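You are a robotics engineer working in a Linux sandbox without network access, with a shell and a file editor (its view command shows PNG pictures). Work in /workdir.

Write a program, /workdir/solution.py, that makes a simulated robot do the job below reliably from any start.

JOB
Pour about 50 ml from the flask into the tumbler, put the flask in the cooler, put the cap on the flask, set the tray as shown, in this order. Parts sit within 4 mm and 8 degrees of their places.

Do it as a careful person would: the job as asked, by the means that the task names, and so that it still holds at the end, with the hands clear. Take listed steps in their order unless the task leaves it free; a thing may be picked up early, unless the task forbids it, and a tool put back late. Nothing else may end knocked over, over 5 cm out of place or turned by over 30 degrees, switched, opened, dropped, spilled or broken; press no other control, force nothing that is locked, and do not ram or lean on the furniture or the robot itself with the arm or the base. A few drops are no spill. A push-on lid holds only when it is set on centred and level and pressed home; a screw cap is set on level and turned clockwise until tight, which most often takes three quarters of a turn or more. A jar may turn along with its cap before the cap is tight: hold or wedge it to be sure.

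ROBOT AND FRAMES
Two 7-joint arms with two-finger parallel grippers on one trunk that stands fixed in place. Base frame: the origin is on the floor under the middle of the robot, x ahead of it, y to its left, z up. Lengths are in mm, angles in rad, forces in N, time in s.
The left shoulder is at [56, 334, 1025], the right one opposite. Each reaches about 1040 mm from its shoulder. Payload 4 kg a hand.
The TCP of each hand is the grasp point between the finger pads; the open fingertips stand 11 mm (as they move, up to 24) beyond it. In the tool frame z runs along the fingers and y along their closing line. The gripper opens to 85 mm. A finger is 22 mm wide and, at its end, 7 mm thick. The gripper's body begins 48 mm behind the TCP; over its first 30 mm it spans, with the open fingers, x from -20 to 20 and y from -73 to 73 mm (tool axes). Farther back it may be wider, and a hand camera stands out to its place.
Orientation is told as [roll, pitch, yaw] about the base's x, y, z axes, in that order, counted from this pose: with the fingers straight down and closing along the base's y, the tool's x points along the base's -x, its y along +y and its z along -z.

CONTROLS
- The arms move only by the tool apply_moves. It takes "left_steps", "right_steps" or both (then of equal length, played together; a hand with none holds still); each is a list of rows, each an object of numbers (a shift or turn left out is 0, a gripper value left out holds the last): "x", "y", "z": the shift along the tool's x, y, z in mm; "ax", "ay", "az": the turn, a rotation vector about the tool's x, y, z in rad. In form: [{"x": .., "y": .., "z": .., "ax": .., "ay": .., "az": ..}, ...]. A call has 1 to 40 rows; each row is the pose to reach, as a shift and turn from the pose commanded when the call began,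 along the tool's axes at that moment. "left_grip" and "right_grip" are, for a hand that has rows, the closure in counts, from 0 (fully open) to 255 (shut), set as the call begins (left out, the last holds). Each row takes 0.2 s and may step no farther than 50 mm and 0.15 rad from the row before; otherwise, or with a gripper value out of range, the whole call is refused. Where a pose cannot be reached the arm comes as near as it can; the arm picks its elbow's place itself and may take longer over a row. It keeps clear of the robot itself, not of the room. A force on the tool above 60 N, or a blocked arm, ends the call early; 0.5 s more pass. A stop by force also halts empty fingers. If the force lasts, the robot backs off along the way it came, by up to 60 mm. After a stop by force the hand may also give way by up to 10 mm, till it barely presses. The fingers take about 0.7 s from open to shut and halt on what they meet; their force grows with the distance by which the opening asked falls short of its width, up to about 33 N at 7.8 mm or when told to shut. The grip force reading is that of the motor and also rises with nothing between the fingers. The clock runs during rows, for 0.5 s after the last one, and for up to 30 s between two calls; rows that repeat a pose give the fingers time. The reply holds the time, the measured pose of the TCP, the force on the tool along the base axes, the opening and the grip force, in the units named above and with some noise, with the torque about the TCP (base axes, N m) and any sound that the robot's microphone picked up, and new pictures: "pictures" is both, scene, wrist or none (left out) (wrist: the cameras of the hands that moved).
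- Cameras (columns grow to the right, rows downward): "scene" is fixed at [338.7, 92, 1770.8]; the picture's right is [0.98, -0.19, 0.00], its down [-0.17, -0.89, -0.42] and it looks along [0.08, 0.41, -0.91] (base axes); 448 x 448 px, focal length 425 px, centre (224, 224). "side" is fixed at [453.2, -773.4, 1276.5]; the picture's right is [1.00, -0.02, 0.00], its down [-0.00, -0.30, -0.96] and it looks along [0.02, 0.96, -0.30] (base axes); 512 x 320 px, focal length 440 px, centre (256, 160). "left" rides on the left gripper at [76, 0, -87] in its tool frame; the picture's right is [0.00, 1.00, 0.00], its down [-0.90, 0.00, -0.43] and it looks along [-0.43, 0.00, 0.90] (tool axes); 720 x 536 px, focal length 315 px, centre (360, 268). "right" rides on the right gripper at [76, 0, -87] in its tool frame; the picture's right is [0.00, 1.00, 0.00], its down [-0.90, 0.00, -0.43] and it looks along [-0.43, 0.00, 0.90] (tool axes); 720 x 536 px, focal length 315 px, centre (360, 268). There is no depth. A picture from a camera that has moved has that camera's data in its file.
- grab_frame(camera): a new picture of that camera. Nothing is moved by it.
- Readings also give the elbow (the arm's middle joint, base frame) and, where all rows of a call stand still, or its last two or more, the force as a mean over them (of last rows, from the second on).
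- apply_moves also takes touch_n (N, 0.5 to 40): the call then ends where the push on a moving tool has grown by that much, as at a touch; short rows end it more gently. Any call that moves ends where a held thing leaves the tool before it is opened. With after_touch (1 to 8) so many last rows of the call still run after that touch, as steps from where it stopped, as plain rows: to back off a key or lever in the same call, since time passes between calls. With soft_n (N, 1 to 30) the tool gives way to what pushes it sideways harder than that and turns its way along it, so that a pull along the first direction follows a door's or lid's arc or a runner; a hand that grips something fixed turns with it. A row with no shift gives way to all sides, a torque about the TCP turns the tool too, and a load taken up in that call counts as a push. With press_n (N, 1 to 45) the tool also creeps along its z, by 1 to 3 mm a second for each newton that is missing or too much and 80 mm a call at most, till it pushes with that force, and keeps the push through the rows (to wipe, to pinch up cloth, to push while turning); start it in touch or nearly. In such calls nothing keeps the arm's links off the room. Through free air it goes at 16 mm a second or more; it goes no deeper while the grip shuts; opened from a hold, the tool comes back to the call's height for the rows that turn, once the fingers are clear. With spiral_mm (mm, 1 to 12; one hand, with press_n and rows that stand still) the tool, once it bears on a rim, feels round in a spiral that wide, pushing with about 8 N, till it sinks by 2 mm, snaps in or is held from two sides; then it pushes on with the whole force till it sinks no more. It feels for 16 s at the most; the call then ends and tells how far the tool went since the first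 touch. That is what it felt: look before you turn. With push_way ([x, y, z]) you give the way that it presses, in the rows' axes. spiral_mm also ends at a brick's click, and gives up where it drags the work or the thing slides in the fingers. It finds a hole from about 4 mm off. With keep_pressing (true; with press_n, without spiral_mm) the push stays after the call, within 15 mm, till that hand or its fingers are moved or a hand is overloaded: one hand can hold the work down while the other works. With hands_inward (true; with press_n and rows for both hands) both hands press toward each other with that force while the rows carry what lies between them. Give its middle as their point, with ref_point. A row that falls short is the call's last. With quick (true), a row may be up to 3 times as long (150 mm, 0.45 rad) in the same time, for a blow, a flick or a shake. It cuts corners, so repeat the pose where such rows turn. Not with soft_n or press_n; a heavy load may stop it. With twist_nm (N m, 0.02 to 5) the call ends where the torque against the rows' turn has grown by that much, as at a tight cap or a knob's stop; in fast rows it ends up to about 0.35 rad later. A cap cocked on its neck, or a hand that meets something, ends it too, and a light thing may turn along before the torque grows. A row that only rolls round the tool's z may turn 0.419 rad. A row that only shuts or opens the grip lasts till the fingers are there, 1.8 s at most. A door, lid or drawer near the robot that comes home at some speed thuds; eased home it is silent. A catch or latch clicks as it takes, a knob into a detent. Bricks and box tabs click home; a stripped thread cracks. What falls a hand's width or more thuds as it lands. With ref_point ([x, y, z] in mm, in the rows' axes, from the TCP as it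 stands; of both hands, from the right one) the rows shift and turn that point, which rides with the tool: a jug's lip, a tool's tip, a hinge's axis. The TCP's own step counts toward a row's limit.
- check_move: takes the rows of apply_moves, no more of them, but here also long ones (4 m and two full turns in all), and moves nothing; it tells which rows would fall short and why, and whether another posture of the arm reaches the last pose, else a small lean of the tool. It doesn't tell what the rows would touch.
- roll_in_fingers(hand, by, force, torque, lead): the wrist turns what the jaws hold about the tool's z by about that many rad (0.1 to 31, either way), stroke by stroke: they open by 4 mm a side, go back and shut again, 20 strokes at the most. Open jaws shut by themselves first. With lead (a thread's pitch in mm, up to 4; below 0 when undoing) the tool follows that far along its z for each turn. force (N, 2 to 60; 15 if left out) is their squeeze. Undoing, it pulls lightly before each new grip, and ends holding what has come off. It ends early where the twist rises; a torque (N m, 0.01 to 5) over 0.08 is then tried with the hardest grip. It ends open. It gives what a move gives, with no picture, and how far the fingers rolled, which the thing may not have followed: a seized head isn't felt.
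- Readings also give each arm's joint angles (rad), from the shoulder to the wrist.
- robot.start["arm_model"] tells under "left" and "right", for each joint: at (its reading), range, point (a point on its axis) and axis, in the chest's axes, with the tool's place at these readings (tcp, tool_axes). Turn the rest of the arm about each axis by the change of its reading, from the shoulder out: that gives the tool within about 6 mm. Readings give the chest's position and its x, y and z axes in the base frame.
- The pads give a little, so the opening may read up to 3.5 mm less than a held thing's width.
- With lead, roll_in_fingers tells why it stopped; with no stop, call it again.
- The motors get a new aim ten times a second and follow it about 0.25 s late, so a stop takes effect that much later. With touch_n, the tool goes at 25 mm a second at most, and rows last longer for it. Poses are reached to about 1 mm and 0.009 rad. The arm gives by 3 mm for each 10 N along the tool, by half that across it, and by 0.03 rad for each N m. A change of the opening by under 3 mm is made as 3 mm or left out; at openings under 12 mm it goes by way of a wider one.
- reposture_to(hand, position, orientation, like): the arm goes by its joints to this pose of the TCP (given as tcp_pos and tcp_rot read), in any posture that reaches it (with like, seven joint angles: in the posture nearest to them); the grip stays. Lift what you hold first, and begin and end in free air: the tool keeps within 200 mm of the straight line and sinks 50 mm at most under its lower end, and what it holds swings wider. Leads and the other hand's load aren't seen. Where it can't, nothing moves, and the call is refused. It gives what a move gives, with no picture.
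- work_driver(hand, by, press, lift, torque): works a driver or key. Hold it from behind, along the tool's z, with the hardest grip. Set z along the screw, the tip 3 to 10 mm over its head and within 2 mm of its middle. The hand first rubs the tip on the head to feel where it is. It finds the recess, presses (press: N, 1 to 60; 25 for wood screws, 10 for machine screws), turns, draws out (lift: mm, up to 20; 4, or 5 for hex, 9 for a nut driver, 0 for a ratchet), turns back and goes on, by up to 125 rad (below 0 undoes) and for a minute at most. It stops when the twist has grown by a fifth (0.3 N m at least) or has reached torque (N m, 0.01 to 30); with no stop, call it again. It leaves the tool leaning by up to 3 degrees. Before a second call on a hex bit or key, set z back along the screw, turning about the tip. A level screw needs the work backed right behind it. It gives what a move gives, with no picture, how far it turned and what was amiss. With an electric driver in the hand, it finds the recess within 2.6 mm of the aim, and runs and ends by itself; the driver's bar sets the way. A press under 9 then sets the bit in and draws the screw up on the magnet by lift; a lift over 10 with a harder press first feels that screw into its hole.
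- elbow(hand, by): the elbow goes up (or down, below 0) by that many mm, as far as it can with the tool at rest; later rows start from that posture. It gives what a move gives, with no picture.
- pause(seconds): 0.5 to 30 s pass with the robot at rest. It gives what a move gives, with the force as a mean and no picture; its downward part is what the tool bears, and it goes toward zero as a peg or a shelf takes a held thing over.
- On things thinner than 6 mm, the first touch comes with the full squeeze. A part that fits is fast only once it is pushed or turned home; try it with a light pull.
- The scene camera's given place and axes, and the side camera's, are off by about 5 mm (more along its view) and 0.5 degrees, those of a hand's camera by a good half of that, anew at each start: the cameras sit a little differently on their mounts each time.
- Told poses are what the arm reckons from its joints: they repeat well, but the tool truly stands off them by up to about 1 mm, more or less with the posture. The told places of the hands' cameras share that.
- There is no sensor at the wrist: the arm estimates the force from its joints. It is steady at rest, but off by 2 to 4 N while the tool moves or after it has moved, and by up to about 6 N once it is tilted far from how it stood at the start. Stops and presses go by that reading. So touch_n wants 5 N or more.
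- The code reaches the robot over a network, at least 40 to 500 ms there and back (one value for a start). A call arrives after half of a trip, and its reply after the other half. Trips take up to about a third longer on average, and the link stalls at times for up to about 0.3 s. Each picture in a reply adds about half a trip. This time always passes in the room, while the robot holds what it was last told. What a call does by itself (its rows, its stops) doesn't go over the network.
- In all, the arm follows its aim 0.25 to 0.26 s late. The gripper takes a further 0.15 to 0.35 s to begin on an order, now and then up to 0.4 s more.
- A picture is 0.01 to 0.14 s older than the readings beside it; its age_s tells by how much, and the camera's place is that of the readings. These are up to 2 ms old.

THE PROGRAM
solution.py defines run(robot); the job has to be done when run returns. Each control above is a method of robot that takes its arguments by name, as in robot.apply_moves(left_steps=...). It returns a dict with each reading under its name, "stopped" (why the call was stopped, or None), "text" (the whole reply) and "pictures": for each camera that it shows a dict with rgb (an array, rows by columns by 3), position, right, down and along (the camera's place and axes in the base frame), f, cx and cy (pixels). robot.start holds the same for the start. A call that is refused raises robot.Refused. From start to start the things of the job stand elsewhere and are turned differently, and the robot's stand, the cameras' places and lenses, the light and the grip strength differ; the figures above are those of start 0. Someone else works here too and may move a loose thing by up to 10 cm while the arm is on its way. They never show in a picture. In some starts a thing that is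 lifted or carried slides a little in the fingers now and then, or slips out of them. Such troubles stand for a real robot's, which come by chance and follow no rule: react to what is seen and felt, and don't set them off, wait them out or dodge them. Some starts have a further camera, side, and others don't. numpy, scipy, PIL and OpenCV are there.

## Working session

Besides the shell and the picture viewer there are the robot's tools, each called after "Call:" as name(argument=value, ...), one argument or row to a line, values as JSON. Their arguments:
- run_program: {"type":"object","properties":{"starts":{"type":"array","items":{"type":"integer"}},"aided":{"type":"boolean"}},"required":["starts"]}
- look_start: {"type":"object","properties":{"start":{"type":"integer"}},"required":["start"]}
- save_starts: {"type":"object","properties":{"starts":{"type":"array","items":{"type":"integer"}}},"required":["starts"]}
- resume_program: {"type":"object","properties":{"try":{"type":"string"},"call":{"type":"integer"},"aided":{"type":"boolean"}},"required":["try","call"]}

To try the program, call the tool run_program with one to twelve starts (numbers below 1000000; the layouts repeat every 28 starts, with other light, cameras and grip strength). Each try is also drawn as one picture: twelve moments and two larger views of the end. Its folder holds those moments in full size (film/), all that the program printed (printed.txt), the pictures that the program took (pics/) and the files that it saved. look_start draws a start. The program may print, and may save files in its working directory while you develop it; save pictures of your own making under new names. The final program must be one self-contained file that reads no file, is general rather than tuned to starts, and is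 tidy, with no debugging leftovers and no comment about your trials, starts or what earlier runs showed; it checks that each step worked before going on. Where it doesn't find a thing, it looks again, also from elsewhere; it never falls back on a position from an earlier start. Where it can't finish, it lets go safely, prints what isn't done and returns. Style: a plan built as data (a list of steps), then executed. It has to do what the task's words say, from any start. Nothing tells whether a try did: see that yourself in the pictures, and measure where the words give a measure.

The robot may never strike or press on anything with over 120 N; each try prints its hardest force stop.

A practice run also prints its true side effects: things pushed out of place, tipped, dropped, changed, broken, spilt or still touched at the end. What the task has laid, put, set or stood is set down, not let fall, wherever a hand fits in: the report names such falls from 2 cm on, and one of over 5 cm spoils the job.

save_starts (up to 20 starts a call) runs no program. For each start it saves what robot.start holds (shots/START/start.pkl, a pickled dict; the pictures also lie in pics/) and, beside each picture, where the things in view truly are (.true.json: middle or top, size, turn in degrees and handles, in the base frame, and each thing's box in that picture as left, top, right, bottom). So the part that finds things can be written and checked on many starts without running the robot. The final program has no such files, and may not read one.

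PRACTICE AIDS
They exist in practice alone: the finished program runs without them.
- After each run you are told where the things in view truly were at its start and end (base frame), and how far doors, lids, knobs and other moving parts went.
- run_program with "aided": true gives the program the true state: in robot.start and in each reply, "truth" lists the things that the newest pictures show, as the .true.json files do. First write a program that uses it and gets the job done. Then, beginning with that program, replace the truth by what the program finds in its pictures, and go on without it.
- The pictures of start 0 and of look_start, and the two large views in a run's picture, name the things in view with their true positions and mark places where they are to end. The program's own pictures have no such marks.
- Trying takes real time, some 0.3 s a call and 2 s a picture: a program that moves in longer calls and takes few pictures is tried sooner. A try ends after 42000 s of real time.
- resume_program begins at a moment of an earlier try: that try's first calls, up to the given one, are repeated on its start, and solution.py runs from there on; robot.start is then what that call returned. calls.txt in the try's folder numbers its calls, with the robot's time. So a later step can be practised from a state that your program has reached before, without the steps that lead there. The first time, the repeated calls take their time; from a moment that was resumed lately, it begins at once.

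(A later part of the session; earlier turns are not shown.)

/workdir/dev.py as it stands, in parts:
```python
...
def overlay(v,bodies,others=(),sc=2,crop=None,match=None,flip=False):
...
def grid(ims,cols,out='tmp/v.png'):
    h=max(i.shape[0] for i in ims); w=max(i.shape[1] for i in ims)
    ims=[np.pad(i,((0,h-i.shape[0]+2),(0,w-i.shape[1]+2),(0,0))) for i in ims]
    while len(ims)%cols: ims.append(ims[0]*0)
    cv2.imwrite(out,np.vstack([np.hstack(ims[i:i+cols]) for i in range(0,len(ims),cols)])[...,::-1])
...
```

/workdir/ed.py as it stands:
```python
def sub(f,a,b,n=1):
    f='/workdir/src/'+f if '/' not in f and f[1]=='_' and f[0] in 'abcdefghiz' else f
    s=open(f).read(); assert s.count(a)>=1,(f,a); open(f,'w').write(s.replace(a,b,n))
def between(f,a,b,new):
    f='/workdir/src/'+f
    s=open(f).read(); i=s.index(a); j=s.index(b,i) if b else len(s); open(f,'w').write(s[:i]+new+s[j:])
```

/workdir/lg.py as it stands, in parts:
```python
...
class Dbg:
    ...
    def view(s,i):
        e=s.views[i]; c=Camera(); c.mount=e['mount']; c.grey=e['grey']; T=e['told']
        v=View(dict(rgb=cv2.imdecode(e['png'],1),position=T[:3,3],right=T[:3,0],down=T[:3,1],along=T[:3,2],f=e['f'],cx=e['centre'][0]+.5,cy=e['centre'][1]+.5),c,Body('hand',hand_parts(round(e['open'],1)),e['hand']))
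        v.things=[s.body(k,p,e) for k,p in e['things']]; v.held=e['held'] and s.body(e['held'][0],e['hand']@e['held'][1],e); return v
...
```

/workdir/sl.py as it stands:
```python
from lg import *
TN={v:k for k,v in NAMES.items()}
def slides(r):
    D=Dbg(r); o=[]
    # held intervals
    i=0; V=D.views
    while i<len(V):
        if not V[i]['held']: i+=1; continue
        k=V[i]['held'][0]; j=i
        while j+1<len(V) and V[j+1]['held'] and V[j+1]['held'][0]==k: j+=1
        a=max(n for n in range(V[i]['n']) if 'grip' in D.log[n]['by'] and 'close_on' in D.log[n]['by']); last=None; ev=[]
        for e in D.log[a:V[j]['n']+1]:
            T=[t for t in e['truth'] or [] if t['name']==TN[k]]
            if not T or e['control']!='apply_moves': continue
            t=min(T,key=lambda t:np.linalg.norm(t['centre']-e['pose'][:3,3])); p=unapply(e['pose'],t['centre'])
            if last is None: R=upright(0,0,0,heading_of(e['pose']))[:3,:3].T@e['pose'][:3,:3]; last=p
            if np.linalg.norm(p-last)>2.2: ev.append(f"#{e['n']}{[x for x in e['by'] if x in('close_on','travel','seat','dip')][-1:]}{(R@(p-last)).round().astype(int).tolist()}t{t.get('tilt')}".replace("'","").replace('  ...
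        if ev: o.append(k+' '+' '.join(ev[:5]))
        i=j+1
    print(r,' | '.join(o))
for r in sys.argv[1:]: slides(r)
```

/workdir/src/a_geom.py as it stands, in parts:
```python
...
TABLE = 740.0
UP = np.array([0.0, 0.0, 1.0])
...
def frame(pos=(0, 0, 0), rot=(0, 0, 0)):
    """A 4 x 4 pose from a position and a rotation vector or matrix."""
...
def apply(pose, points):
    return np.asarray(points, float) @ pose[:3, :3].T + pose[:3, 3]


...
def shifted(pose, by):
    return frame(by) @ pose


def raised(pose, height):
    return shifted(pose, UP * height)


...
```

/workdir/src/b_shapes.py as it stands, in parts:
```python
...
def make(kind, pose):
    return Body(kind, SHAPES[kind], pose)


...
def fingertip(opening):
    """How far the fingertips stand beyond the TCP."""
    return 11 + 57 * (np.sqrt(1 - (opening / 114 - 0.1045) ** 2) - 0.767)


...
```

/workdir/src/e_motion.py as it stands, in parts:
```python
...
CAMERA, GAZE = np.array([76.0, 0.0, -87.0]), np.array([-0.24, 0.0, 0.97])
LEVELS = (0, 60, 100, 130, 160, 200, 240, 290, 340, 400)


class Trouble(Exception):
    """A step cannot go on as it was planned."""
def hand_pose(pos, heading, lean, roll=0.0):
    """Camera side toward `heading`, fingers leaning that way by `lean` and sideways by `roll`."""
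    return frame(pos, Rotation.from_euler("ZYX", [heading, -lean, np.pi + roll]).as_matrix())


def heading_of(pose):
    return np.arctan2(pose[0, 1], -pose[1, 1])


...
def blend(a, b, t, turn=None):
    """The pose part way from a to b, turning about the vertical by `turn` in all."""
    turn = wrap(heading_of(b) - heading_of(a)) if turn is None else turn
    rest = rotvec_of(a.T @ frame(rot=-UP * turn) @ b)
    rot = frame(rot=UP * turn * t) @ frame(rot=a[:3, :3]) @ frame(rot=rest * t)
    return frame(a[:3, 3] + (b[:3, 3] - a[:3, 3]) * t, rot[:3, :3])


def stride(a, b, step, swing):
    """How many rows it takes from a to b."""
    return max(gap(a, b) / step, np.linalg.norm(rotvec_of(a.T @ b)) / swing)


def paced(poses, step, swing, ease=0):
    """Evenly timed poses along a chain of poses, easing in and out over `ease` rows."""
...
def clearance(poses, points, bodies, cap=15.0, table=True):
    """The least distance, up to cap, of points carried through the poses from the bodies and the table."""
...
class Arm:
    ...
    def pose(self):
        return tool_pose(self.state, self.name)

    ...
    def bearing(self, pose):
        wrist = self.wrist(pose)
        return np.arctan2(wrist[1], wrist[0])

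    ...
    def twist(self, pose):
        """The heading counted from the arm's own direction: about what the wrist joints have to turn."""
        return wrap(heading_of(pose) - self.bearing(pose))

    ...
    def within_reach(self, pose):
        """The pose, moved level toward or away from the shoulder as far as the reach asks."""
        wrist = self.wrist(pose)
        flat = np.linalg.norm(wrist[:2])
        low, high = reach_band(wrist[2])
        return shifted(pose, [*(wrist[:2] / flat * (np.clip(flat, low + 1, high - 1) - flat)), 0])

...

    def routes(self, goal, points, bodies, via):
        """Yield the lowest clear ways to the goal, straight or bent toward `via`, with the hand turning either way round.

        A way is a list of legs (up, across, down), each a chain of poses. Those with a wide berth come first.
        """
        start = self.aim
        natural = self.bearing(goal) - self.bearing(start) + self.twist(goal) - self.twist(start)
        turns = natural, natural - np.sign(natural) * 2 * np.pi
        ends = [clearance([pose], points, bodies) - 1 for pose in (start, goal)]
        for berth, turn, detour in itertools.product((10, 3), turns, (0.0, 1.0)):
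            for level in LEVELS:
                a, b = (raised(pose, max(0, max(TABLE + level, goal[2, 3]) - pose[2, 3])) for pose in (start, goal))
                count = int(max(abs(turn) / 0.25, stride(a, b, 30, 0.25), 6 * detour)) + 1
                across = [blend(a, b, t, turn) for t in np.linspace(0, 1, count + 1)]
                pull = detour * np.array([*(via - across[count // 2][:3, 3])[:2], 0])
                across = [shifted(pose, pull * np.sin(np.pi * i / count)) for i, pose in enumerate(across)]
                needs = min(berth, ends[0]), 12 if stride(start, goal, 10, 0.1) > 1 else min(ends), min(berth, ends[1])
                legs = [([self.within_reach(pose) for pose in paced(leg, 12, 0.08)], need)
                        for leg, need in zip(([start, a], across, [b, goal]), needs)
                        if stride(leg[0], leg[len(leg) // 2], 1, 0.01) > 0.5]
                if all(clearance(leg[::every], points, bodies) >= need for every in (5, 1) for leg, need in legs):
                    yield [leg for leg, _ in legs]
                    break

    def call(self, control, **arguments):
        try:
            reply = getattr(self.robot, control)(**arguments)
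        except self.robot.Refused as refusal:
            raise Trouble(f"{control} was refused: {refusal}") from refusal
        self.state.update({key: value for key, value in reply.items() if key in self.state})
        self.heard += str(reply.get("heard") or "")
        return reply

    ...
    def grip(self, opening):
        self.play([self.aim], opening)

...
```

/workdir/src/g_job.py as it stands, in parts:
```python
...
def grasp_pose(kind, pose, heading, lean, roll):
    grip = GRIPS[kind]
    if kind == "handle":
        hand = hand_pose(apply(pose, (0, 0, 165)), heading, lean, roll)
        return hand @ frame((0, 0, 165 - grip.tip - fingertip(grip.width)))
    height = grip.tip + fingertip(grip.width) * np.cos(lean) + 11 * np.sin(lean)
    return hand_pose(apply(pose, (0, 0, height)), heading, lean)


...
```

```bash
cd /workdir && cat fake.py d9.py fl8.py fl7.py | head -230; cat dev.py | head -60
```

```text
"""planner-only dry run on all layouts"""
import sys,time,pickle
import dev
from dev import *
import truth
class R:
    class Refused(Exception): pass
    def __init__(s,n):
        s.start=pickle.load(open(f'shots/{n}/start.pkl','rb')); s.P={h:tool_pose(s.start,h) for h in('left','right')}; s.w={h:85. for h in s.P}; s.rows=0; s.job=None; s.low=99
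    def rep(s):
        o={'stopped':None,'text':'','heard':'snap'}
        for h,P in s.P.items():
            o[h+'_tcp_pos']=P[:3,3].copy(); o[h+'_tcp_rot']=Rotation.from_matrix(P[:3,:3]@np.diag([-1.,1,-1])).as_euler('xyz'); o[h+'_grip_width']=s.w[h]; o[h+'_joint angles']=[0,1,0,1,0,1,0]; o[h+'_elbow']=[0,0,2000]
        return o
    def apply_moves(s,**k):
        for h in s.P:
            if h+'_steps' in k:
                r=k[h+'_steps']; s.rows+=len(r); assert len(r)<=40; last=np.eye(4)
                for x in r:
                    T=frame([x[c] for c in 'xyz'],[x['a'+c] for c in 'xyz'])
                    if stride(last,T,50,.15)>1: raise s.Refused('step')
                    last=T
                s.P[h]=s.P[h]@T
                if h+'_grip' in k: s.w[h]=85.7-.337*k[h+'_grip'] if k[h+'_grip']<250 else s.want
        return s.rep()
    def check_move(s,**k): return s.rep()
    def reposture_to(s,hand,position,orientation,like):
        s.P[hand]=tool_pose({hand+'_tcp_pos':position,hand+'_tcp_rot':orientation},hand); return s.rep()
def setup(n):
    r=R(n); j=Job(r); T=truth.things(n); B=truebodies(T); seen=[]
    for b in B:
        if not any(o.kind==b.kind and gap(o.pose,b.pose)<8 for o in seen): seen.append(b)
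    j.tray=[b for b in seen if b.kind=='tray'][0]; j.loose=[b for b in seen if b.kind not in('tray','block')]
    h=[b for b in j.loose if b.kind=='handle'][0]; st=[b for b in j.loose if b.kind=='stirrer'][0]
    if unapply(h.pose,st.pos)[0]<0: h.pose=h.pose@upright(0,0,0,np.pi)
    j.loose.append(make('block',h.pose@upright(18,0,-5)))
    tb,lf,cap=L('tmp/rooms.pkl')[n]
    if n in(22,23): tb=tb@upright(0,-15 if n==22 else -35,0)
    if n in(20,22): lf=tb@upright(8,70,0)
    j.table=make('table',tb); j.room=make('neighbours',tb); j.leaflet=make('leaflet',lf)
    if not any(b.kind=='cap' for b in j.loose): j.loose.append(make('cap',cap))
    for k in set(LOOSE):
      while sum(b.kind==k for b in j.loose)<LOOSE.count(k):
        if k!='cap': print('missing',k)
        c=[make(k,j.tray.pose@upright(x,y,0)) for x in range(190,400,20) for y in range(-130,120,20)]
        j.loose.append(max(c,key=lambda b:min(85,min(gap(b.pose,o.pose) for o in j.loose))))
    reach={a:np.linalg.norm((a.shoulder-j.tray.pos)[:2]) for a in j.arms}; j.workers=[a for a in j.arms if reach[a]<=max(800,min(reach.values()))]
    j.level=65
    for a in j.arms: r.P[a.name]=a.home; a.state.update(r.rep()); a.aim=a.pose
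    return r,j
Arm.view=lambda s: type('V',(),dict(hand=Body('h',[],s.pose)))
Job.confirm=lambda *a,**k: True
Job.refit_tray=lambda *a,**k: True
Job.watch=lambda s,arm: arm.view()
_co=Job.close_on
def close_on(s,arm,body,least): s.robot.want=GRIPS[body.kind].width-1; s.note=f"{arm.name[0]}{np.degrees(np.arccos(min(1,-arm.pose[2,2]))):.0f}"; r=_co(s,arm,body,least); s.robot.want=0; return r
Job.close_on=close_on
_ch=Job.cheapest
def cheapest(s,*a):
    r=_ch(s,*a); s.cost=r[0]; return r
Job.cheapest=cheapest
_pg=Job.plan_grasp
def gauge(s):
    fl=s.nearest('flask'); arm=min(s.workers,key=lambda a:np.linalg.norm(a.shoulder-fl.pos)); own=np.arctan2(*(fl.pos-arm.shoulder)[1::-1])
    for t in(.9,-.9): s.look(fl.pos+UP*60,250,own+t,[arm],1.)
    return 135.
Job.gauge_flask=gauge
dev.print=lambda *a,**k: LINES.append(a[0]) if 'trying' in str(a[0]) else None
for n in map(int,sys.argv[1:]) if __name__=='__main__' else ():
    r,j=setup(n); t=time.time(); o=[]; LINES=[]; q=iter([0,50]*9); dev.juice_in=lambda *a: next(q)
    for s in PLAN:
        try: carry_out(j,s); o.append(f'{j.note}:{j.cost:.1f}')
        except Trouble as e: o.append(f'FAIL'); break
    print(n,f'{time.time()-t:.0f}s {r.rows}rows',' '.join(o),sorted({l[:12]+l[l.index(':'):-13] for l in LINES}) or '',flush=True)
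from rs import *
import dev
_cl=dev.clearance
def cl(poses,points,bodies,*a):
    r=_cl(poses,points,bodies,*a)
    if r<12 and len(poses)>1: OUT.append((round(r),len(poses),[b.kind for b in bodies if _cl(poses,points,[b],15,False)<r+.1]))
    return r
dev.clearance=cl; OUT=[]
def show(j,arm,goal,op):
    print('start',arm.aim[:3,3],'tw %.2f'%arm.twist(arm.aim),'goal',goal[:3,3],'tw %.2f lean %.2f'%(arm.twist(goal),np.arccos(-goal[2,2])),'strain',arm.strain(goal))
    L=next(arm.routes(goal,arm.bulk(op,arm.held),j.obstacles(),apply(j.tray.pose,(0,-150,0))),None); print(L and [len(l) for l in L],str(OUT[:22]).replace('np.float64','')); OUT.clear()
r,j=restore('012_start30',277); arm=j.arms[0]; step=PLAN[-3]
c,P=j.plan_seating(arm,arm.held,step); print(c); show(j,arm,raised(P[0],8),12)
r,j=restore('012_start37',134); step=PLAN[5]; b=j.nearest('cup')
arm,g,ab=j.plan_grasp(b,lambda arm,held:j.plan_seating(arm,held,step,b)[0]); show(j,arm,ab,65)
from fl6 import *
M=L('tmp/M.pkl'); H=np.array([90.5,118.5,138.3]); xs,ys,zs=np.arange(-16,16.1,.33),np.array([-.6,-.2,.2,.6]),np.arange(-22,5,.7)
def test(q,w,pz,px,pt,show=False):
    R=[]
    for m,e in zip(M,S):
        P=e['hand']@e['held']; best=(-9,)
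        for t in np.arange(-.16,.161,.008):
            tot=sum(w[k]*np.roll(m[q[k],k],-int(round(t*(H[k]-72)/.33)),-1) for k in range(3))/sum(w)-pz*np.abs(zs)[:,None]-px*np.abs(xs)-pt*abs(t)
            i=np.unravel_index(tot.argmax(),tot.shape); best=max(best,(tot.max(),xs[i[2]],zs[i[1]],t))
        d=unapply(P,e['truth']['centre'])-(0,0,69); tl=np.degrees(tilt_of(P@frame(rot=(0,best[3],0))))-e['truth']['tilt']
        R.append((best[1]-d[0],best[2]-d[2],tl,best[0]))
        if show and (abs(R[-1][1])>3 or abs(tl)>2): print(e['run'],e['i'],np.round(R[-1],1))
    R=np.array(R); print(q,w,pz,px,pt,'z',np.percentile(R[:,1],[0,5,50,95,100]).round(1),'bad',(np.abs(R[:,1])>3).sum(),'tilt',np.percentile(np.abs(R[:,2]),[50,80,95,100]).round(1),'x',np.percentile(np.abs(R[:,0]),[50,95]).round(1),'m',R[:,3].min().round(2))
for q in((0,0,0),(1,0,0),(1,0,1),(2,2,2)):
  for w in((1,1,1),(2,1,1)): test(q,w,.003,.006,.25)
test((1,0,0),(1,1,1),.003,.02,.5,True)
from fl6 import *
C=np.c_[np.cos(a),np.sin(a),0*a]
RINGS=[square(25,12.5)+UP*90.5,C*14+UP*118.5,C*14+UP*138.3]; H=np.array([90.5,118.5,138.3])
xs,ys,zs=np.arange(-16,16.1,.33),np.array([-.6,-.2,.2,.6]),np.arange(-22,5,.7)
M=[]
for v,e in zip(V,S):
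    P=e['hand']@e['held']; m=np.zeros((3,3,len(ys),len(zs),len(xs)))
    for k,ring in enumerate(RINGS):
      for j,y in enumerate(ys):
        X=np.array([(x,y,z) for z in zs for x in xs]); n,t=edge(v,P,ring,X); b=np.clip((n-t)/.006,0,1)
        for q,w in enumerate((b,b*np.clip((.04-n)/.02,0,1),np.clip((n-t)/.003,0,1))): m[q,k,j]=w.mean(1).reshape(len(zs),-1)
    M.append(m)
pickle.dump(M,open('tmp/M.pkl','wb'))
import glob,pickle,os
exec(''.join(open(f).read() for f in sorted(glob.glob('/workdir/src/*.py'))),globals())
from vw import L,enh
def loadview(f,mounts):
    d=L(f); st=d['st']; P=d['P']
    h=min(('left','right'),key=lambda h:np.linalg.norm(np.array(st[h+'_tcp_pos'])-P['position']))
    v=View(P,mounts[h],Body('hand',hand_parts(st[h+'_grip_width']),tool_pose(st,h))); v.name=f; v.side=h; v.truth=d.get('truth')
    return v
def overlay(v,bodies,others=(),sc=2,crop=None,match=None,flip=False):
    im=cv2.resize(enh(v.rgb),None,fx=sc,fy=sc,interpolation=cv2.INTER_CUBIC); allp=[]
    for b in bodies:
        if b.kind=='hand': px=v.project(b.lines(v.eye)[:,:3]); w=np.ones(len(px))
        else:
            t=Trace(v,b,[o for o in others if o is not b],3); px=t.pixels
            if not len(t): continue
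            o,w=t.match(1.5); w=w*(np.abs(o)<1)
        allp.append(px)
        for p,k in zip(px,w):
            if np.abs(p).max()<5000: cv2.circle(im,tuple(np.round(((p+.5)*sc-.5)*16).astype(int).tolist()),14,(0,255,0) if k>.5 else (255,0,255),-1,cv2.LINE_AA,4)
    if crop:
        p=np.vstack(allp or [np.array([[360,280.]])]); c=((p.min(0)+p.max(0))/2*sc).astype(int); im=cv2.getRectSubPix(im,(crop,crop) if np.isscalar(crop) else crop,tuple(map(float,c)))
    return im[::-1,::-1].copy() if flip else im
def grid(ims,cols,out='tmp/v.png'):
    h=max(i.shape[0] for i in ims); w=max(i.shape[1] for i in ims)
    ims=[np.pad(i,((0,h-i.shape[0]+2),(0,w-i.shape[1]+2),(0,0))) for i in ims]
    while len(ims)%cols: ims.append(ims[0]*0)
    cv2.imwrite(out,np.vstack([np.hstack(ims[i:i+cols]) for i in range(0,len(ims),cols)])[...,::-1])
np.set_printoptions(precision=2,suppress=True,linewidth=160)
import copy
class Sub(Body):
    def __init__(s,body,i,code):
        p=copy.copy(body.parts[i]); p.edges=code; s.kind=body.kind; s.parts=[p]; s.pose=body.pose; s.full=body
    def hides(s,p,e,m): return s.full.hides(p,e,m)
def dimcols(t,sub):
    """columns: dx,dy,dr(bottom),dz,dr(top) in the part's frame"""
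    part=sub.parts[0]; T=sub.pose@part.pose; p=unapply(T,t.points); push=t.push@T[:3,:3]
    q=np.maximum(np.abs(p[:,:2])-part.half+.0,0)*np.sign(p[:,:2])
    if part.r==0 or (part.wall and part.wall>part.r and part.edges in 'iIfF'):
        a=np.abs(p[:,:2])-part.half; q=(a>=a.max(1,keepdims=True))*np.sign(p[:,:2])
    n=unit(q); u=(p[:,2]-part.z0)/(part.z1-part.z0); r=(push[:,:2]*n).sum(1)
    return push[:,0],push[:,1],r,push[:,2],u
def survey(run):
    d=L(f'runs/{run}/data.pkl'); mounts={h:Camera() for h in('left','right')}; V=[]; T={}
    for e in d:
        for t in e.get('truth') or []:
            p=t.get('centre',t.get('top'))
            if p is not None and not any(k[0]==t['name'] and np.linalg.norm(np.subtract(k[1],p))<5 for k in T): T[(t['name'],tuple(p))]=t
        if e['name']=='scene': S=View(e['P'],Camera()); continue
        h=e['side']; v=View(e['P'],mounts[h],Body('hand',hand_parts(e['st'][h+'_grip_width']),tool_pose(e['st'],h))); v.name=e['name']; v.side=h; V.append(v)
    return S,V,list(T.values()),mounts
NAMES={'bamboo drinks tray':'tray','flask':'flask','tumbler':'tumbler','cap':'cap','smoked plum pot':'pot','wooden pot lid':'lid','toothpick pot':'picks','blue tea cup':'cup','wooden saucer':'saucer','drink stirrer':'stirrer','carrying handle':'handle','drilled block':'block'}
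def truebodies(T):
    out=[]
    for t in T:
        k=NAMES.get(t['name'])
        if k: out.append(make(k,upright(*t['centre'][:2],745 if k in('stirrer','handle') else 740,np.radians(t['yaw']+(90 if k=='block' else 0)))))
    return out
def calibrated(r):
    S,V,T,m=survey(r); mm,tp,told=L('tmp/cal.pkl')[r]
    for h in m: m[h].mount[:]=mm[h]
```

```bash
cd /workdir && cp -r src src_012 && cat > p1.py <<'EOF'
from ed import *
between('e_motion.py','    def routes(','    def call(','''    def shaft(self, pose, height, points, bodies, berth):
        """A clear chain of poses from this one up to that height, upright if it can be and else slanted; or None."""
        rise = max(0.0, height - pose[2, 3])
        need = min(berth, clearance([pose], points, bodies) - 1)
        for slant in SLANTS if rise > 0.5 and berth < WIDE else SLANTS[:1]:
            bend = shifted(pose, slant * min(rise, 80))
            chain = [pose] + [self.within_reach(way) for way in paced([pose, bend, raised(bend, rise - min(rise, 80))], 12, 1)]
            if all(clearance(chain[::every], points, bodies) >= need for every in (5, 1)):
                return chain
        return None

    def routes(self, goal, points, bodies, via):
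        """Yield the lowest clear ways to the goal, straight or bent toward `via`; those with a wide berth come first.

        A way is a list of legs (up, across, down), each a chain of poses.
        """
        start = self.aim
        natural = self.bearing(goal) - self.bearing(start) + self.twist(goal) - self.twist(start)
        turns = [natural] + [natural - np.sign(natural) * 2 * np.pi] * int(self.wound)
        need = 12 if stride(start, goal, 10, 0.1) > 1 else clearance([start, goal], points, bodies) - 1
        for turn, berth, detour in itertools.product(turns, (WIDE, 3), (0.0, 1.0)):
            for level in LEVELS:
                up, down = (self.shaft(pose, max(TABLE + level, goal[2, 3]), points, bodies, berth) for pose in (start, goal))
                if up is None or down is None:
                    continue
                count = int(max(abs(turn) / 0.25, stride(up[-1], down[-1], 30, 0.25), 6 * detour)) + 1
                across = [blend(up[-1], down[-1], t, turn) for t in np.linspace(0, 1, count + 1)]
                pull = detour * np.array([*(via - across[count // 2][:3, 3])[:2], 0])
                across = [shifted(pose, pull * np.sin(np.pi * i / count)) for i, pose in enumerate(across)]
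                across = across[:1] + [self.within_reach(pose) for pose in paced(across, 12, 0.08)]
                if all(clearance(across[::every], points, bodies) >= need for every in (5, 1)):
                    yield [leg[1:] for leg in (up, across, down[::-1]) if stride(leg[0], leg[-1], 1, 0.01) > 1]
                    break

''')
sub('e_motion.py','''LEVELS = (0, 60, 100, 130, 160, 200, 240, 290, 340, 400)
''','''LEVELS = (0, 60, 100, 130, 160, 200, 240, 290, 340, 400)
SLANTS = [UP] + [np.array([np.cos(a) * run, np.sin(a) * run, 1]) for run in (0.2, 0.6) for a in np.arange(8) * np.pi / 4]
WIDE = 10
''')
sub('g_job.py','''        hand = hand_pose(apply(pose, (0, 0, 165)), heading, lean, roll)
        return hand @ frame((0, 0, 165 - grip.tip - fingertip(grip.width)))''','''        hand = hand_pose(apply(pose, (0, 0, 165)), heading, 0.0, roll) @ frame(rot=(0, lean, 0))
        return hand @ frame((0, 0, 165 - grip.tip - fingertip(grip.width)))''')
EOF
python3 p1.py && python3 - <<'EOF'
from dev import *
for l,r in((.35,0),(.35,.3)):
    a=hand_pose((0,0,0),0.,l,r); b=hand_pose((0,0,0),0.,0,r)@frame(rot=(0,l,0)); print(a[:3,:3],b[:3,:3],heading_of(b),sep='\n')
EOF
python3 d9.py
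```

```text
[[ 0.94 -0.    0.34]
 [-0.   -1.   -0.  ]
 [ 0.34  0.   -0.94]]
[[ 0.94  0.    0.34]
 [ 0.   -1.   -0.  ]
 [ 0.34  0.   -0.94]]
0.0
[[ 0.94  0.1   0.33]
 [-0.   -0.96  0.3 ]
 [ 0.34 -0.28 -0.9 ]]
[[ 0.94  0.    0.34]
 [-0.1  -0.96  0.28]
 [ 0.33 -0.3  -0.9 ]]
0.0
0.16860900184492328
start [245.7 794.5 903.5] tw 0.77 goal [415.6 521.6 902.7] tw -1.34 lean 0.35 strain 0.03478288454497592
[7, 31, 7] [(-20, 7, []), (-20, 7, []), (-20, 7, []), (-20, 7, []), (-20, 7, []), (9, 5, ['handle']), (9, 8, ['handle']), (9, 12, ['handle']), (9, 16, ['handle']), (9, 21, ['handle']), (-1, 12, []), (-1, 12, []), (-1, 12, []), (-1, 12, []), (-1, 12, []), (9, 5, ['handle']), (9, 8, ['handle']), (9, 12, ['handle']), (9, 16, ['handle']), (9, 21, ['handle']), (-20, 7, []), (-20, 7, [])]
start [ 566.4 -330.6  797.5] tw -0.04 goal [ 850.3 -178.7  842.8] tw -1.29 lean 0.90 strain 0.8086103783692162
[16, 27, 12] [(4, 2, ['handle']), (-9, 6, []), (4, 2, ['handle']), (-9, 6, []), (4, 2, ['handle']), (-9, 6, []), (3, 4, ['handle']), (4, 2, ['handle']), (3, 6, ['handle']), (4, 2, ['handle']), (3, 10, ['handle']), (4, 3, ['handle']), (3, 13, ['handle']), (4, 4, ['handle']), (3, 17, ['handle']), (4, 5, ['handle']), (3, 21, ['handle']), (4, 6, ['handle']), (3, 26, ['handle']), (4, 2, ['handle']), (-8, 11, []), (4, 2, ['handle'])]
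```

```bash
cd /workdir && python3 - <<'EOF'
from ed import *
sub('e_motion.py','if stride(leg[0], leg[-1], 1, 0.01) > 1]','if stride(leg[0], leg[len(leg) // 2], 1, 0.01) > 0.5]')
EOF
cat fl2.py fl3.py fl6.py | head -70; python3 lg.py 012_start48 0 0; python3 - <<'EOF'
from lg import *
for r in('012_start48','012_start31'):
    D=Dbg(r); cur=None;o=[]
    for v in D.views:
        k=v['held'] and v['held'][0]
        if k!=cur: o.append((v['n'],k)); cur=k
    print(r,o)
EOF
```

```text
from dev import *
S=L('tmp/flaskviews.pkl')
def mk(e):
    c=Camera(); c.mount=e['mount']; T=e['told']
    return View(dict(rgb=e['rgb'],position=T[:3,3],right=T[:3,0],down=T[:3,1],along=T[:3,2],f=e['f'],cx=e['centre'][0]+.5,cy=e['centre'][1]+.5),c,Body('hand',hand_parts(round(e['open'],1)),e['hand']))
if __name__=='__main__':
  ims=[]
  for e in [e for e in S if e['n']==0][:8]:
    v=mk(e); P=e['hand']@e['held']; c=v.project(apply(P,(0,0,110.)))
    g=cv2.GaussianBlur(v.smooth,(0,0),.8); m=np.sqrt(sum(cv2.Sobel(g,cv2.CV_32F,a,1-a,scale=1/8).mean(-1)**2 for a in(0,1)))
    im=cv2.cvtColor(np.clip(m/.016*255,0,255).astype(np.uint8),cv2.COLOR_GRAY2RGB); im=cv2.resize(im,None,fx=2,fy=2,interpolation=cv2.INTER_CUBIC)
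    for p,col in((Prism(87,88,9,half=(16,16)),(255,0,0)),(Prism(115,116,13.9),(0,255,0)),(Prism(137,138,14),(255,0,255))):
        for q in v.project(apply(P,p.ring(p.z1)))[::2]: cv2.circle(im,tuple(np.round(q*2+.5).astype(int).tolist()),1,col,-1)
    ims.append(cv2.getRectSubPix(im,(420,480),(720,float(c[1]*2))))
  grid(ims,4)
from fl2 import *
import time
rng=np.random.default_rng(1)
def run(e,kind,pert):
    v=mk(e); P=e['hand']@e['held']; h=make(kind,P); H=height_of(h)
    flat=e['hand']@e['held']; axes=np.c_[-np.cross(flat[:3,2],-e['hand'][:3,1]),-e['hand'][:3,1],flat[:3,2]]
    pinch=apply(P,(0,0,min(GRIPS[kind].tip+14,(GRIPS[kind].tip+H)/2)))
    if pert: P=shifted(turned(P,axes[:,1]*rng.uniform(-.12,.12),pinch),axes@(rng.uniform(-3,3),0,rng.uniform(0,min(10,H-GRIPS[kind].tip-4))))
    b=make('flask from above' if kind=='flask' else kind,P); b=slid(b,v,axes,pinch)
    b,s=fit(b,[v],(.6,.5,.6,.006,.012,.006),(),axes,pinch,1.0)
    return b,s,axes,H
if __name__=='__main__':
  t0=time.time()
  for e in S:
    if not e['truth']: continue
    o=f"{e['run'][2:]} {e['i']:3d}"
    for p in(0,1):
        b,s,axes,H=run(e,'flask',p); err=(apply(b.pose,(0,0,69))-e['truth']['centre'])@axes
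        o+=f" | {s:.2f} {err.round(1)} tilt {np.degrees(tilt_of(b.pose))-e['truth']['tilt']:.0f}"
        if not p: e0=(apply(e['hand']@e['held'],(0,0,69))-e['truth']['centre'])@axes
    if e['n']<5 or e['run'].endswith('31'): print(o,'was',e0.round(0))
  print(time.time()-t0)
from fl2 import *
S=[e for e in S if e['truth'] and e['truth']['tilt']<20 and not(e['run'].endswith('31') and e['i']>90)]
a=(np.arange(72)+.5)*np.pi/36
def square(h,r):
    p=Prism(0,1,r,half=(h-r,h-r)); d=np.c_[np.cos(a),np.sin(a),0*a]; t=np.full(72,25.)
    for _ in range(30): t-=p.outside(d*t[:,None])*.8
    return d*t[:,None]
def edge(v,P,ring,X):
    px=v.project(apply(P,ring[None]+X[:,None])); t=unit(np.roll(px,1,1)-np.roll(px,-1,1)).astype(np.float32)
    dx,dy=(v.sample(s,px).mean(-1) for s in v.slopes)
    return np.abs(dx*t[...,1]-dy*t[...,0]),np.abs(dx*t[...,0]+dy*t[...,1])
V=[mk(e) for e in S]
def truepose(e):
    P=e['hand']@e['held']; d=unapply(P,e['truth']['centre'])-(0,0,69); return P@frame((d[0],0,d[2]))
if __name__=='__main__':
  X=np.mgrid[-4:4.1:.33,-.66:.7:.33,0:1].reshape(3,-1).T
  def score(ring): return np.mean([np.clip((n-t)/.006,0,1).mean(1).max() for v,e in zip(V,S) for n,t in [edge(v,truepose(e),ring,X)]])
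  C=np.c_[np.cos(a),np.sin(a),0*a]
  print('neck',[(r,round(score(C*r+UP*116),2)) for r in(13.4,13.7,14,14.3,14.6,14.9)])
  print('lip',[(r,round(score(C*r+UP*138),2)) for r in(12.5,13,13.4,13.7,14,14.3,14.6,15)])
  for r in(7,9,11,13): print('shoulder',r,[(h,round(score(square(h,r)+UP*88),2)) for h in(24.2,24.6,25,25.4,25.8)])
012_start48 [(43, 'tumbler'), (56, None), (72, 'flask'), (99, None), (112, 'cap'), (131, None), (143, 'saucer'), (154, None), (166, 'saucer'), (177, None), (189, 'cup'), (200, None), (212, 'tumbler'), (223, None), (232, 'pot'), (243, None), (252, 'lid'), (270, None), (279, 'picks'), (290, None), (299, 'stirrer'), (310, None), (322, 'stirrer'), (418, None), (430, 'handle'), (449, None)]
012_start31 [(55, 'flask'), (403, None), (417, 'flask'), (428, None), (440, 'cap'), (468, None), (480, 'saucer'), (491, None), (500, 'saucer'), (511, None), (520, 'cup'), (531, None), (543, 'tumbler'), (554, None), (563, 'pot'), (574, None), (583, 'lid'), (601, None), (610, 'picks'), (621, None), (634, 'stirrer'), (646, None), (658, 'stirrer'), (674, None), (686, 'stirrer'), (697, None), (706, 'handle'), (725, None)]
```

```bash
cd /workdir && python3 lg.py 012_start48 316 345 412 424 | cut -c1-190; python3 sl.py 012_start48; python3 lg.py 012_start31 634 676 | cut -c1-190
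```

```text
316 r fetch/take view[90] stirrer 0.68 [ 1.5  0.9 -0. ] 0.8d
317 r take/move   [563.  248.9 892.4] w24.0 F[-2.0, 2.6, 1.9] 
318 r take/move  {'touch_n': 8} [563.3 248.5 858.6] w24.0 F[-3.4, 3.2, 0.0] 
319 r take/close_on view[91] stirrer 0.69 [-0.1  0.1  0. ] 0.2d
320 r close_on/grip  {'right_grip': 254} [563.4 249.4 859.3] w12.8 F[-2.4, 2.9, 1.7] 
321 r rise/move   [563.3 249.  904.6] w12.8 F[-3.3, 2.8, 1.7] 
322 r close_on/watch view[92] stirrer 0.76 [-0.5 -0.1  0. ] 0.3d stirrer 0.77 [-0.6 -0.1  0.1] 0.4d
323 r <genexpr>/can_follow check_move  [563.3 249.  904.6] w12.8 F[-3.3, 2.8, 1.7] 
324 r go/travel   [607.3 -58.8 902. ] w12.8 F[-2.0, 1.2, 1.7] 
325 r sight/watch view[93] stirrer 0.61 [-0.3  0.2  0. ] 0.3d stirrer 0.75 [1.  2.9 1.1] 1.9d tray 0.79 [ 0.5  1.8 -0.1] 0.0d
326 r seat/move   [607.3 -57.2 893.4] w12.8 F[-3.2, 0.6, 0.2] 
327 r sight/watch view[94] stirrer 0.67 [ 0.4  0.4 -0. ] 0.2d stirrer 0.70 [1.  1.2 0.2] 0.7d tray 0.78 [ 0.2 -0.1 -0. ] 0.0d
328 r seat/move   [607.4 -57.3 890.8] w12.8 F[-3.2, 1.5, -0.4] 
329 r seat/move  {'touch_n': 6} [607.9 -56.9 889.4] w12.8 F[-3.6, 1.1, 2.0] {'stopped': "stopped in row 5 (right hand): the force on the tool changed by as much as was asked; the commanded p
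330 r seat/watch view[95] stirrer 0.72 [ 0.4  0.8 -0. ] 0.4d stirrer 0.74 [ 0.4  1.1 -0.2] 0.6d
331 r rise/move   [607.6 -56.9 892. ] w12.8 F[-3.4, 1.7, 0.4] 
332 r sight/watch view[96] stirrer 0.73 [0.6 1.3 0. ] 0.7d stirrer 0.64 [-1.2 -1.9 -0.2] 1.3d tray 0.77 [-0.4  0.2 -0.1] 0.0d
333 r seat/move   [607.6 -57.9 891.3] w12.8 F[-0.9, 2.9, 2.7] 
334 r seat/move  {'touch_n': 6} [608.1 -57.5 889.6] w12.8 F[-2.6, 1.9, 2.2] {'stopped': "stopped in row 6 (right hand): the force on the tool changed by as much as was asked; the commanded p
335 r seat/watch view[97] stirrer 0.72 [0.8 1.4 0. ] 0.9d stirrer 0.73 [0.9 1.7 0.6] 0.9d
336 r rise/move   [607.6 -57.6 892. ] w12.8 F[-2.1, 1.4, 0.3] 
337 r sight/watch view[98] stirrer 0.66 [ 0.2  0.1 -0. ] 0.1d stirrer 0.67 [-0.7 -0.8 -0.4] 0.6d tray 0.78 [ 0.1 -0.2  0. ] 0.0d
338 r seat/move   [608.4 -57.3 890.4] w12.8 F[-3.1, 1.4, 1.6] 
339 r seat/move  {'touch_n': 6} [608.6 -57.4 889.7] w12.8 F[-2.1, 2.7, 2.5] {'stopped': "stopped in row 6 (right hand): the force on the tool changed by as much as was asked; the commanded p
340 r seat/watch view[99] stirrer 0.70 [ 0.1  0.1 -0. ] 0.0d stirrer 0.70 [ 0.   0.  -0.5] 0.0d
341 r rise/move   [607.9 -57.4 892. ] w12.8 F[-2.0, 1.1, 2.4] 
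342 r sight/watch view[100] stirrer 0.72 [ 0.3  0.7 -0. ] 0.3d stirrer 0.73 [ 0.3  0.7 -0.5] 0.4d tray 0.77 [-0.   0.1 -0. ] 0.0d
343 r seat/move   [607.6 -56.4 890.9] w12.8 F[-2.9, 1.4, 2.0] 
344 r seat/move  {'touch_n': 6} [607.9 -55.9 889.5] w12.8 F[-3.4, 1.8, 4.5] {'stopped': "stopped in row 6 (right hand): the force on the tool changed by as much as was asked; the commanded p
412 r sight/watch view[128] stirrer 0.71 [ 0.3  0.2 -0. ] 0.1d stirrer 0.71 [ 0.3  0.1 -0.6] 0.2d tray 0.78 [ 0.2  0.1 -0.1] 0.0d
413 r seat/move   [608.4 -58.8 890.8] w12.8 F[-2.5, 3.3, 1.9] 
414 r seat/move  {'touch_n': 6} [608.8 -57.8 861.7] w12.8 F[-4.4, 2.5, 6.9] 
415 r seat/watch view[129] stirrer 0.66 [-1.  -0.9  0. ] 0.7d stirrer 0.66 [-1.3 -1.6 -0.1] 1.1d
416 r release/grip  {'right_grip': 194} [608.7 -58.  861.6] w20.1 F[-2.6, 1.8, 2.1] 
417 r rise/move   [608.6 -58.1 892.2] w20.1 F[-3.4, 3.5, 1.2] 
418 r carry_out/put view[130] tray 0.79 [-0.3 -0.3  0. ] 0.0d stirrer 0.67 [ 0.6  0.8 -0. ] 0.3d
419 r <genexpr>/can_follow check_move  [608.6 -58.1 892.2] w20.1 F[-3.4, 3.5, 1.2] 
420 r rest/travel   [ 492.1 -576.9 1133. ] w20.1 F[-1.9, 2.1, 1.7] 
421 r rest/unwind reposture_to {'hand': 'right', 'position': [459.6121528506677, -542.6414923718913, 1134.8], 'orientation': [2.220446049250313e-16, 2.220446049250313e-16, 2.641592653589793]
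422 l <genexpr>/can_follow check_move  [ 457.3  551.  1134.7] w61.5 F[-1.0, -1.8, 0.7] 
423 l go/travel  {'left_grip': 158} [592.6 286.1 958.3] w32.5 F[-0.3, -0.3, 0.6] 
012_start48 flask #95[seat][0,-3,-1]t0 | picks #281[travel][-1,3,-1]t0
634 l close_on/watch view[202] stirrer 0.74 [ 0.9 -0.4 -0. ] 0.3d stirrer 0.77 [ 0.9 -0.6 -1.2] 0.3d
635 l <genexpr>/can_follow check_move  [643.1 208.5 904.2] w12.4 F[-0.2, -1.9, -1.9] 
636 l go/travel   [651.3 -48.5 901.6] w12.4 F[0.5, -1.4, 1.1] 
637 l sight/watch view[203] stirrer 0.61 [-0.2 -0.9 -0. ] 0.3d stirrer 0.66 [ 0.9 -2.  -1.3] 1.1d tray 0.84 [-0.3 -0.6  0.1] 0.0d
638 l seat/move   [650.  -49.1 894.4] w12.4 F[0.1, -0.6, 1.3] 
639 l sight/watch view[204] stirrer 0.58 [ 0.1 -0.1 -0. ] 0.1d stirrer 0.58 [ 0.1 -0.1 -0.2] 0.1d tray 0.85 [ 0.2  0.4 -0.2] 0.0d
640 l seat/move   [649.8 -49.5 892.3] w12.4 F[0.4, -1.8, 0.7] 
641 l seat/move  {'touch_n': 6} [650.4 -49.4 864. ] w12.4 F[0.7, -1.7, 1.4] {'stopped': "stopped in row 24 (left hand): the force on the tool changed by as much as was asked; the commanded p
642 l seat/move  {'touch_n': 11} [651.5 -49.7 864. ] w12.4 F[0.3, -1.7, 1.8] {'stopped': "stopped in row 8 (left hand): the force on the tool changed by as much as was asked; the commanded p
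643 l seat/watch view[205] stirrer 0.49 [ 0.1 -0.7 -0.1] 0.2d stirrer 0.50 [ 3.1 -3.3 -1.3] 2.2d
644 l release/grip  {'left_grip': 194} [650.3 -49.  864.1] w20.3 F[0.5, -2.1, 0.2] 
645 l rise/move   [650.6 -49.3 897.4] w20.3 F[1.0, -2.1, 0.1] 
646 l carry_out/put view[206] tray 0.82 [-0.1 -0.3  0.2] 0.0d stirrer 0.77 [ 2.1 -1.2 -0. ] 1.8d
647 l <genexpr>/can_follow check_move  [650.6 -49.3 897.4] w20.3 F[1.0, -2.1, 0.1] 
648 l rest/travel   [ 503.6  581.2 1136.2] w20.3 F[0.4, -1.9, 0.3] 
649 l rest/unwind reposture_to {'hand': 'left', 'position': [454.8121528506677, 550.9414923718914, 1134.8], 'orientation': [0.0, 0.0, -2.641592653589793], 'like': [-0.5000000000000001, 0.3, 
650 r <genexpr>/can_follow check_move  [ 456.7 -551.2 1134.9] w34.7 F[-1.8, -1.6, 0.3] 
651 r go/travel  {'right_grip': 182} [653.5 -55.5 894.3] w23.9 F[-0.7, -1.1, -2.0] 
652 r fetch/take view[207] stirrer 0.58 [-1.3  2.6  0. ] 1.0d
653 r take/move   [652.5 -54.5 894.6] w23.9 F[0.8, -1.1, -2.7] 
654 r take/move  {'touch_n': 8} [652.7 -54.8 860.1] w23.9 F[-0.2, -0.1, -2.2] 
655 r take/close_on view[208] stirrer 0.65 [-0.2  0.5 -0. ] 0.7d
656 r close_on/grip  {'right_grip': 254} [651.9 -53.8 860.7] w12.8 F[1.4, 3.2, -2.3] 
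657 r rise/move   [652.5 -55.3 905.8] w12.4 F[0.8, -1.0, -1.1] 
658 r close_on/watch view[209] stirrer 0.47 [ 0.2 -0.2 -0.1] 0.2d stirrer 0.68 [-1.1 -1.9 -0.4] 1.5d
659 r <genexpr>/can_follow check_move  [652.5 -55.3 905.8] w12.4 F[0.8, -1.0, -1.1] 
660 r go/travel   [649.7 -49.7 902. ] w12.4 F[-0.2, -0.5, -1.4] 
661 r sight/watch view[210] stirrer 0.65 [-0.2 -0.3  0. ] 0.2d stirrer 0.66 [-0.2 -0.4  0.4] 0.3d tray 0.81 [ 0.3 -0.5  0.1] 0.0d
662 r seat/move   [649.7 -49.9 893.4] w12.4 F[0.6, -0.5, -2.6] 
663 r sight/watch view[211] stirrer 0.63 [-0.6 -0.1  0. ] 0.2d stirrer 0.65 [-0.8 -0.4  0.1] 0.4d tray 0.79 [-0.   0.1 -0.1] 0.0d
664 r seat/move   [649.6 -49.6 891.3] w12.4 F[1.1, 0.5, -1.8] 
665 r seat/move  {'touch_n': 6} [649.5 -50.2 888.3] w12.4 F[0.2, -3.4, -1.2] {'stopped': "stopped in row 7 (right hand): the force on the tool changed by as much as was asked; the commanded 
666 r seat/watch view[212] stirrer 0.62 [-0.1 -0.7  0. ] 0.3d stirrer 0.66 [-0.2 -1.   0.3] 0.5d
667 r rise/move   [649.6 -50.6 892.8] w12.4 F[-1.2, -1.0, -2.3] 
668 r sight/watch view[213] stirrer 0.58 [-0.4 -0.3  0. ] 0.2d stirrer 0.62 [-0.8 -0.6 -0.1] 0.5d tray 0.80 [ 0.1 -0.1  0.2] 0.0d
669 r seat/move   [649.5 -50.7 891.3] w12.4 F[0.6, -1.6, -0.9] 
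670 r seat/move  {'touch_n': 6} [649.5 -49.4 860.7] w12.4 F[1.3, 0.7, 1.6] 
671 r seat/watch view[214] stirrer 0.62 [-0.1 -0.4  0. ] 0.1d stirrer 0.66 [-0.9 -2.7  0.5] 1.6d
672 r release/grip  {'right_grip': 194} [649.5 -50.6 859.5] w20.3 F[-0.2, -0.5, -1.2] 
673 r rise/move   [650.2 -50.5 893.2] w20.3 F[0.3, 0.1, -1.5] 
674 r carry_out/put view[215] tray 0.80 [ 0.3 -0.  -0.3] 0.0d stirrer 0.70 [ 0.3 -0.7 -0. ] 0.5d
675 r <genexpr>/can_follow check_move  [650.2 -50.5 893.2] w20.3 F[0.3, 0.1, -1.5] 
```

```bash
cd /workdir && python3 - <<'EOF'
from lg import *
D=Dbg('012_start48'); 
ims=[]
for i in (92,93,94,98,128):
    v=D.view(i); F=[f for f in D.fits if f['views']==[i] and f['kind']=='stirrer']
    for f in F[:2] if i in(93,) else F[:1]:
        im=overlay(v,[make('stirrer',f['after'])],[],sc=3,crop=(420,520),flip=True); cv2.putText(im,str(i),(5,20),0,.7,(255,255,0),2); ims.append(im)
grid(ims,3)
for n in(324,326,329,414):
    e=D.log[n]; print(n,e['pose'][:3,3],'h%.2f l%.2f'%(heading_of(e['pose']),np.arccos(-e['pose'][2,2])),[(t['centre'],t.get('tilt')) for t in e['truth'] if 'stirrer' in t['name']])
EOF
```

```text
324 [607.3 -58.8 902. ] h1.06 l0.50 [([607.0, -61.0, 842.0], 0), ([655.0, -58.0, 802.0], 0)]
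326 [607.3 -57.2 893.4] h1.05 l0.47 [([606.0, -61.0, 834.0], 2), ([655.0, -58.0, 802.0], 0)]
329 [607.9 -56.9 889.4] h1.05 l0.46 [([606.0, -61.0, 830.0], 2), ([655.0, -58.0, 802.0], 0)]
414 [608.8 -57.8 861.7] h1.06 l0.50 [([608.0, -60.0, 802.0], 0), ([655.0, -58.0, 802.0], 0)]
```

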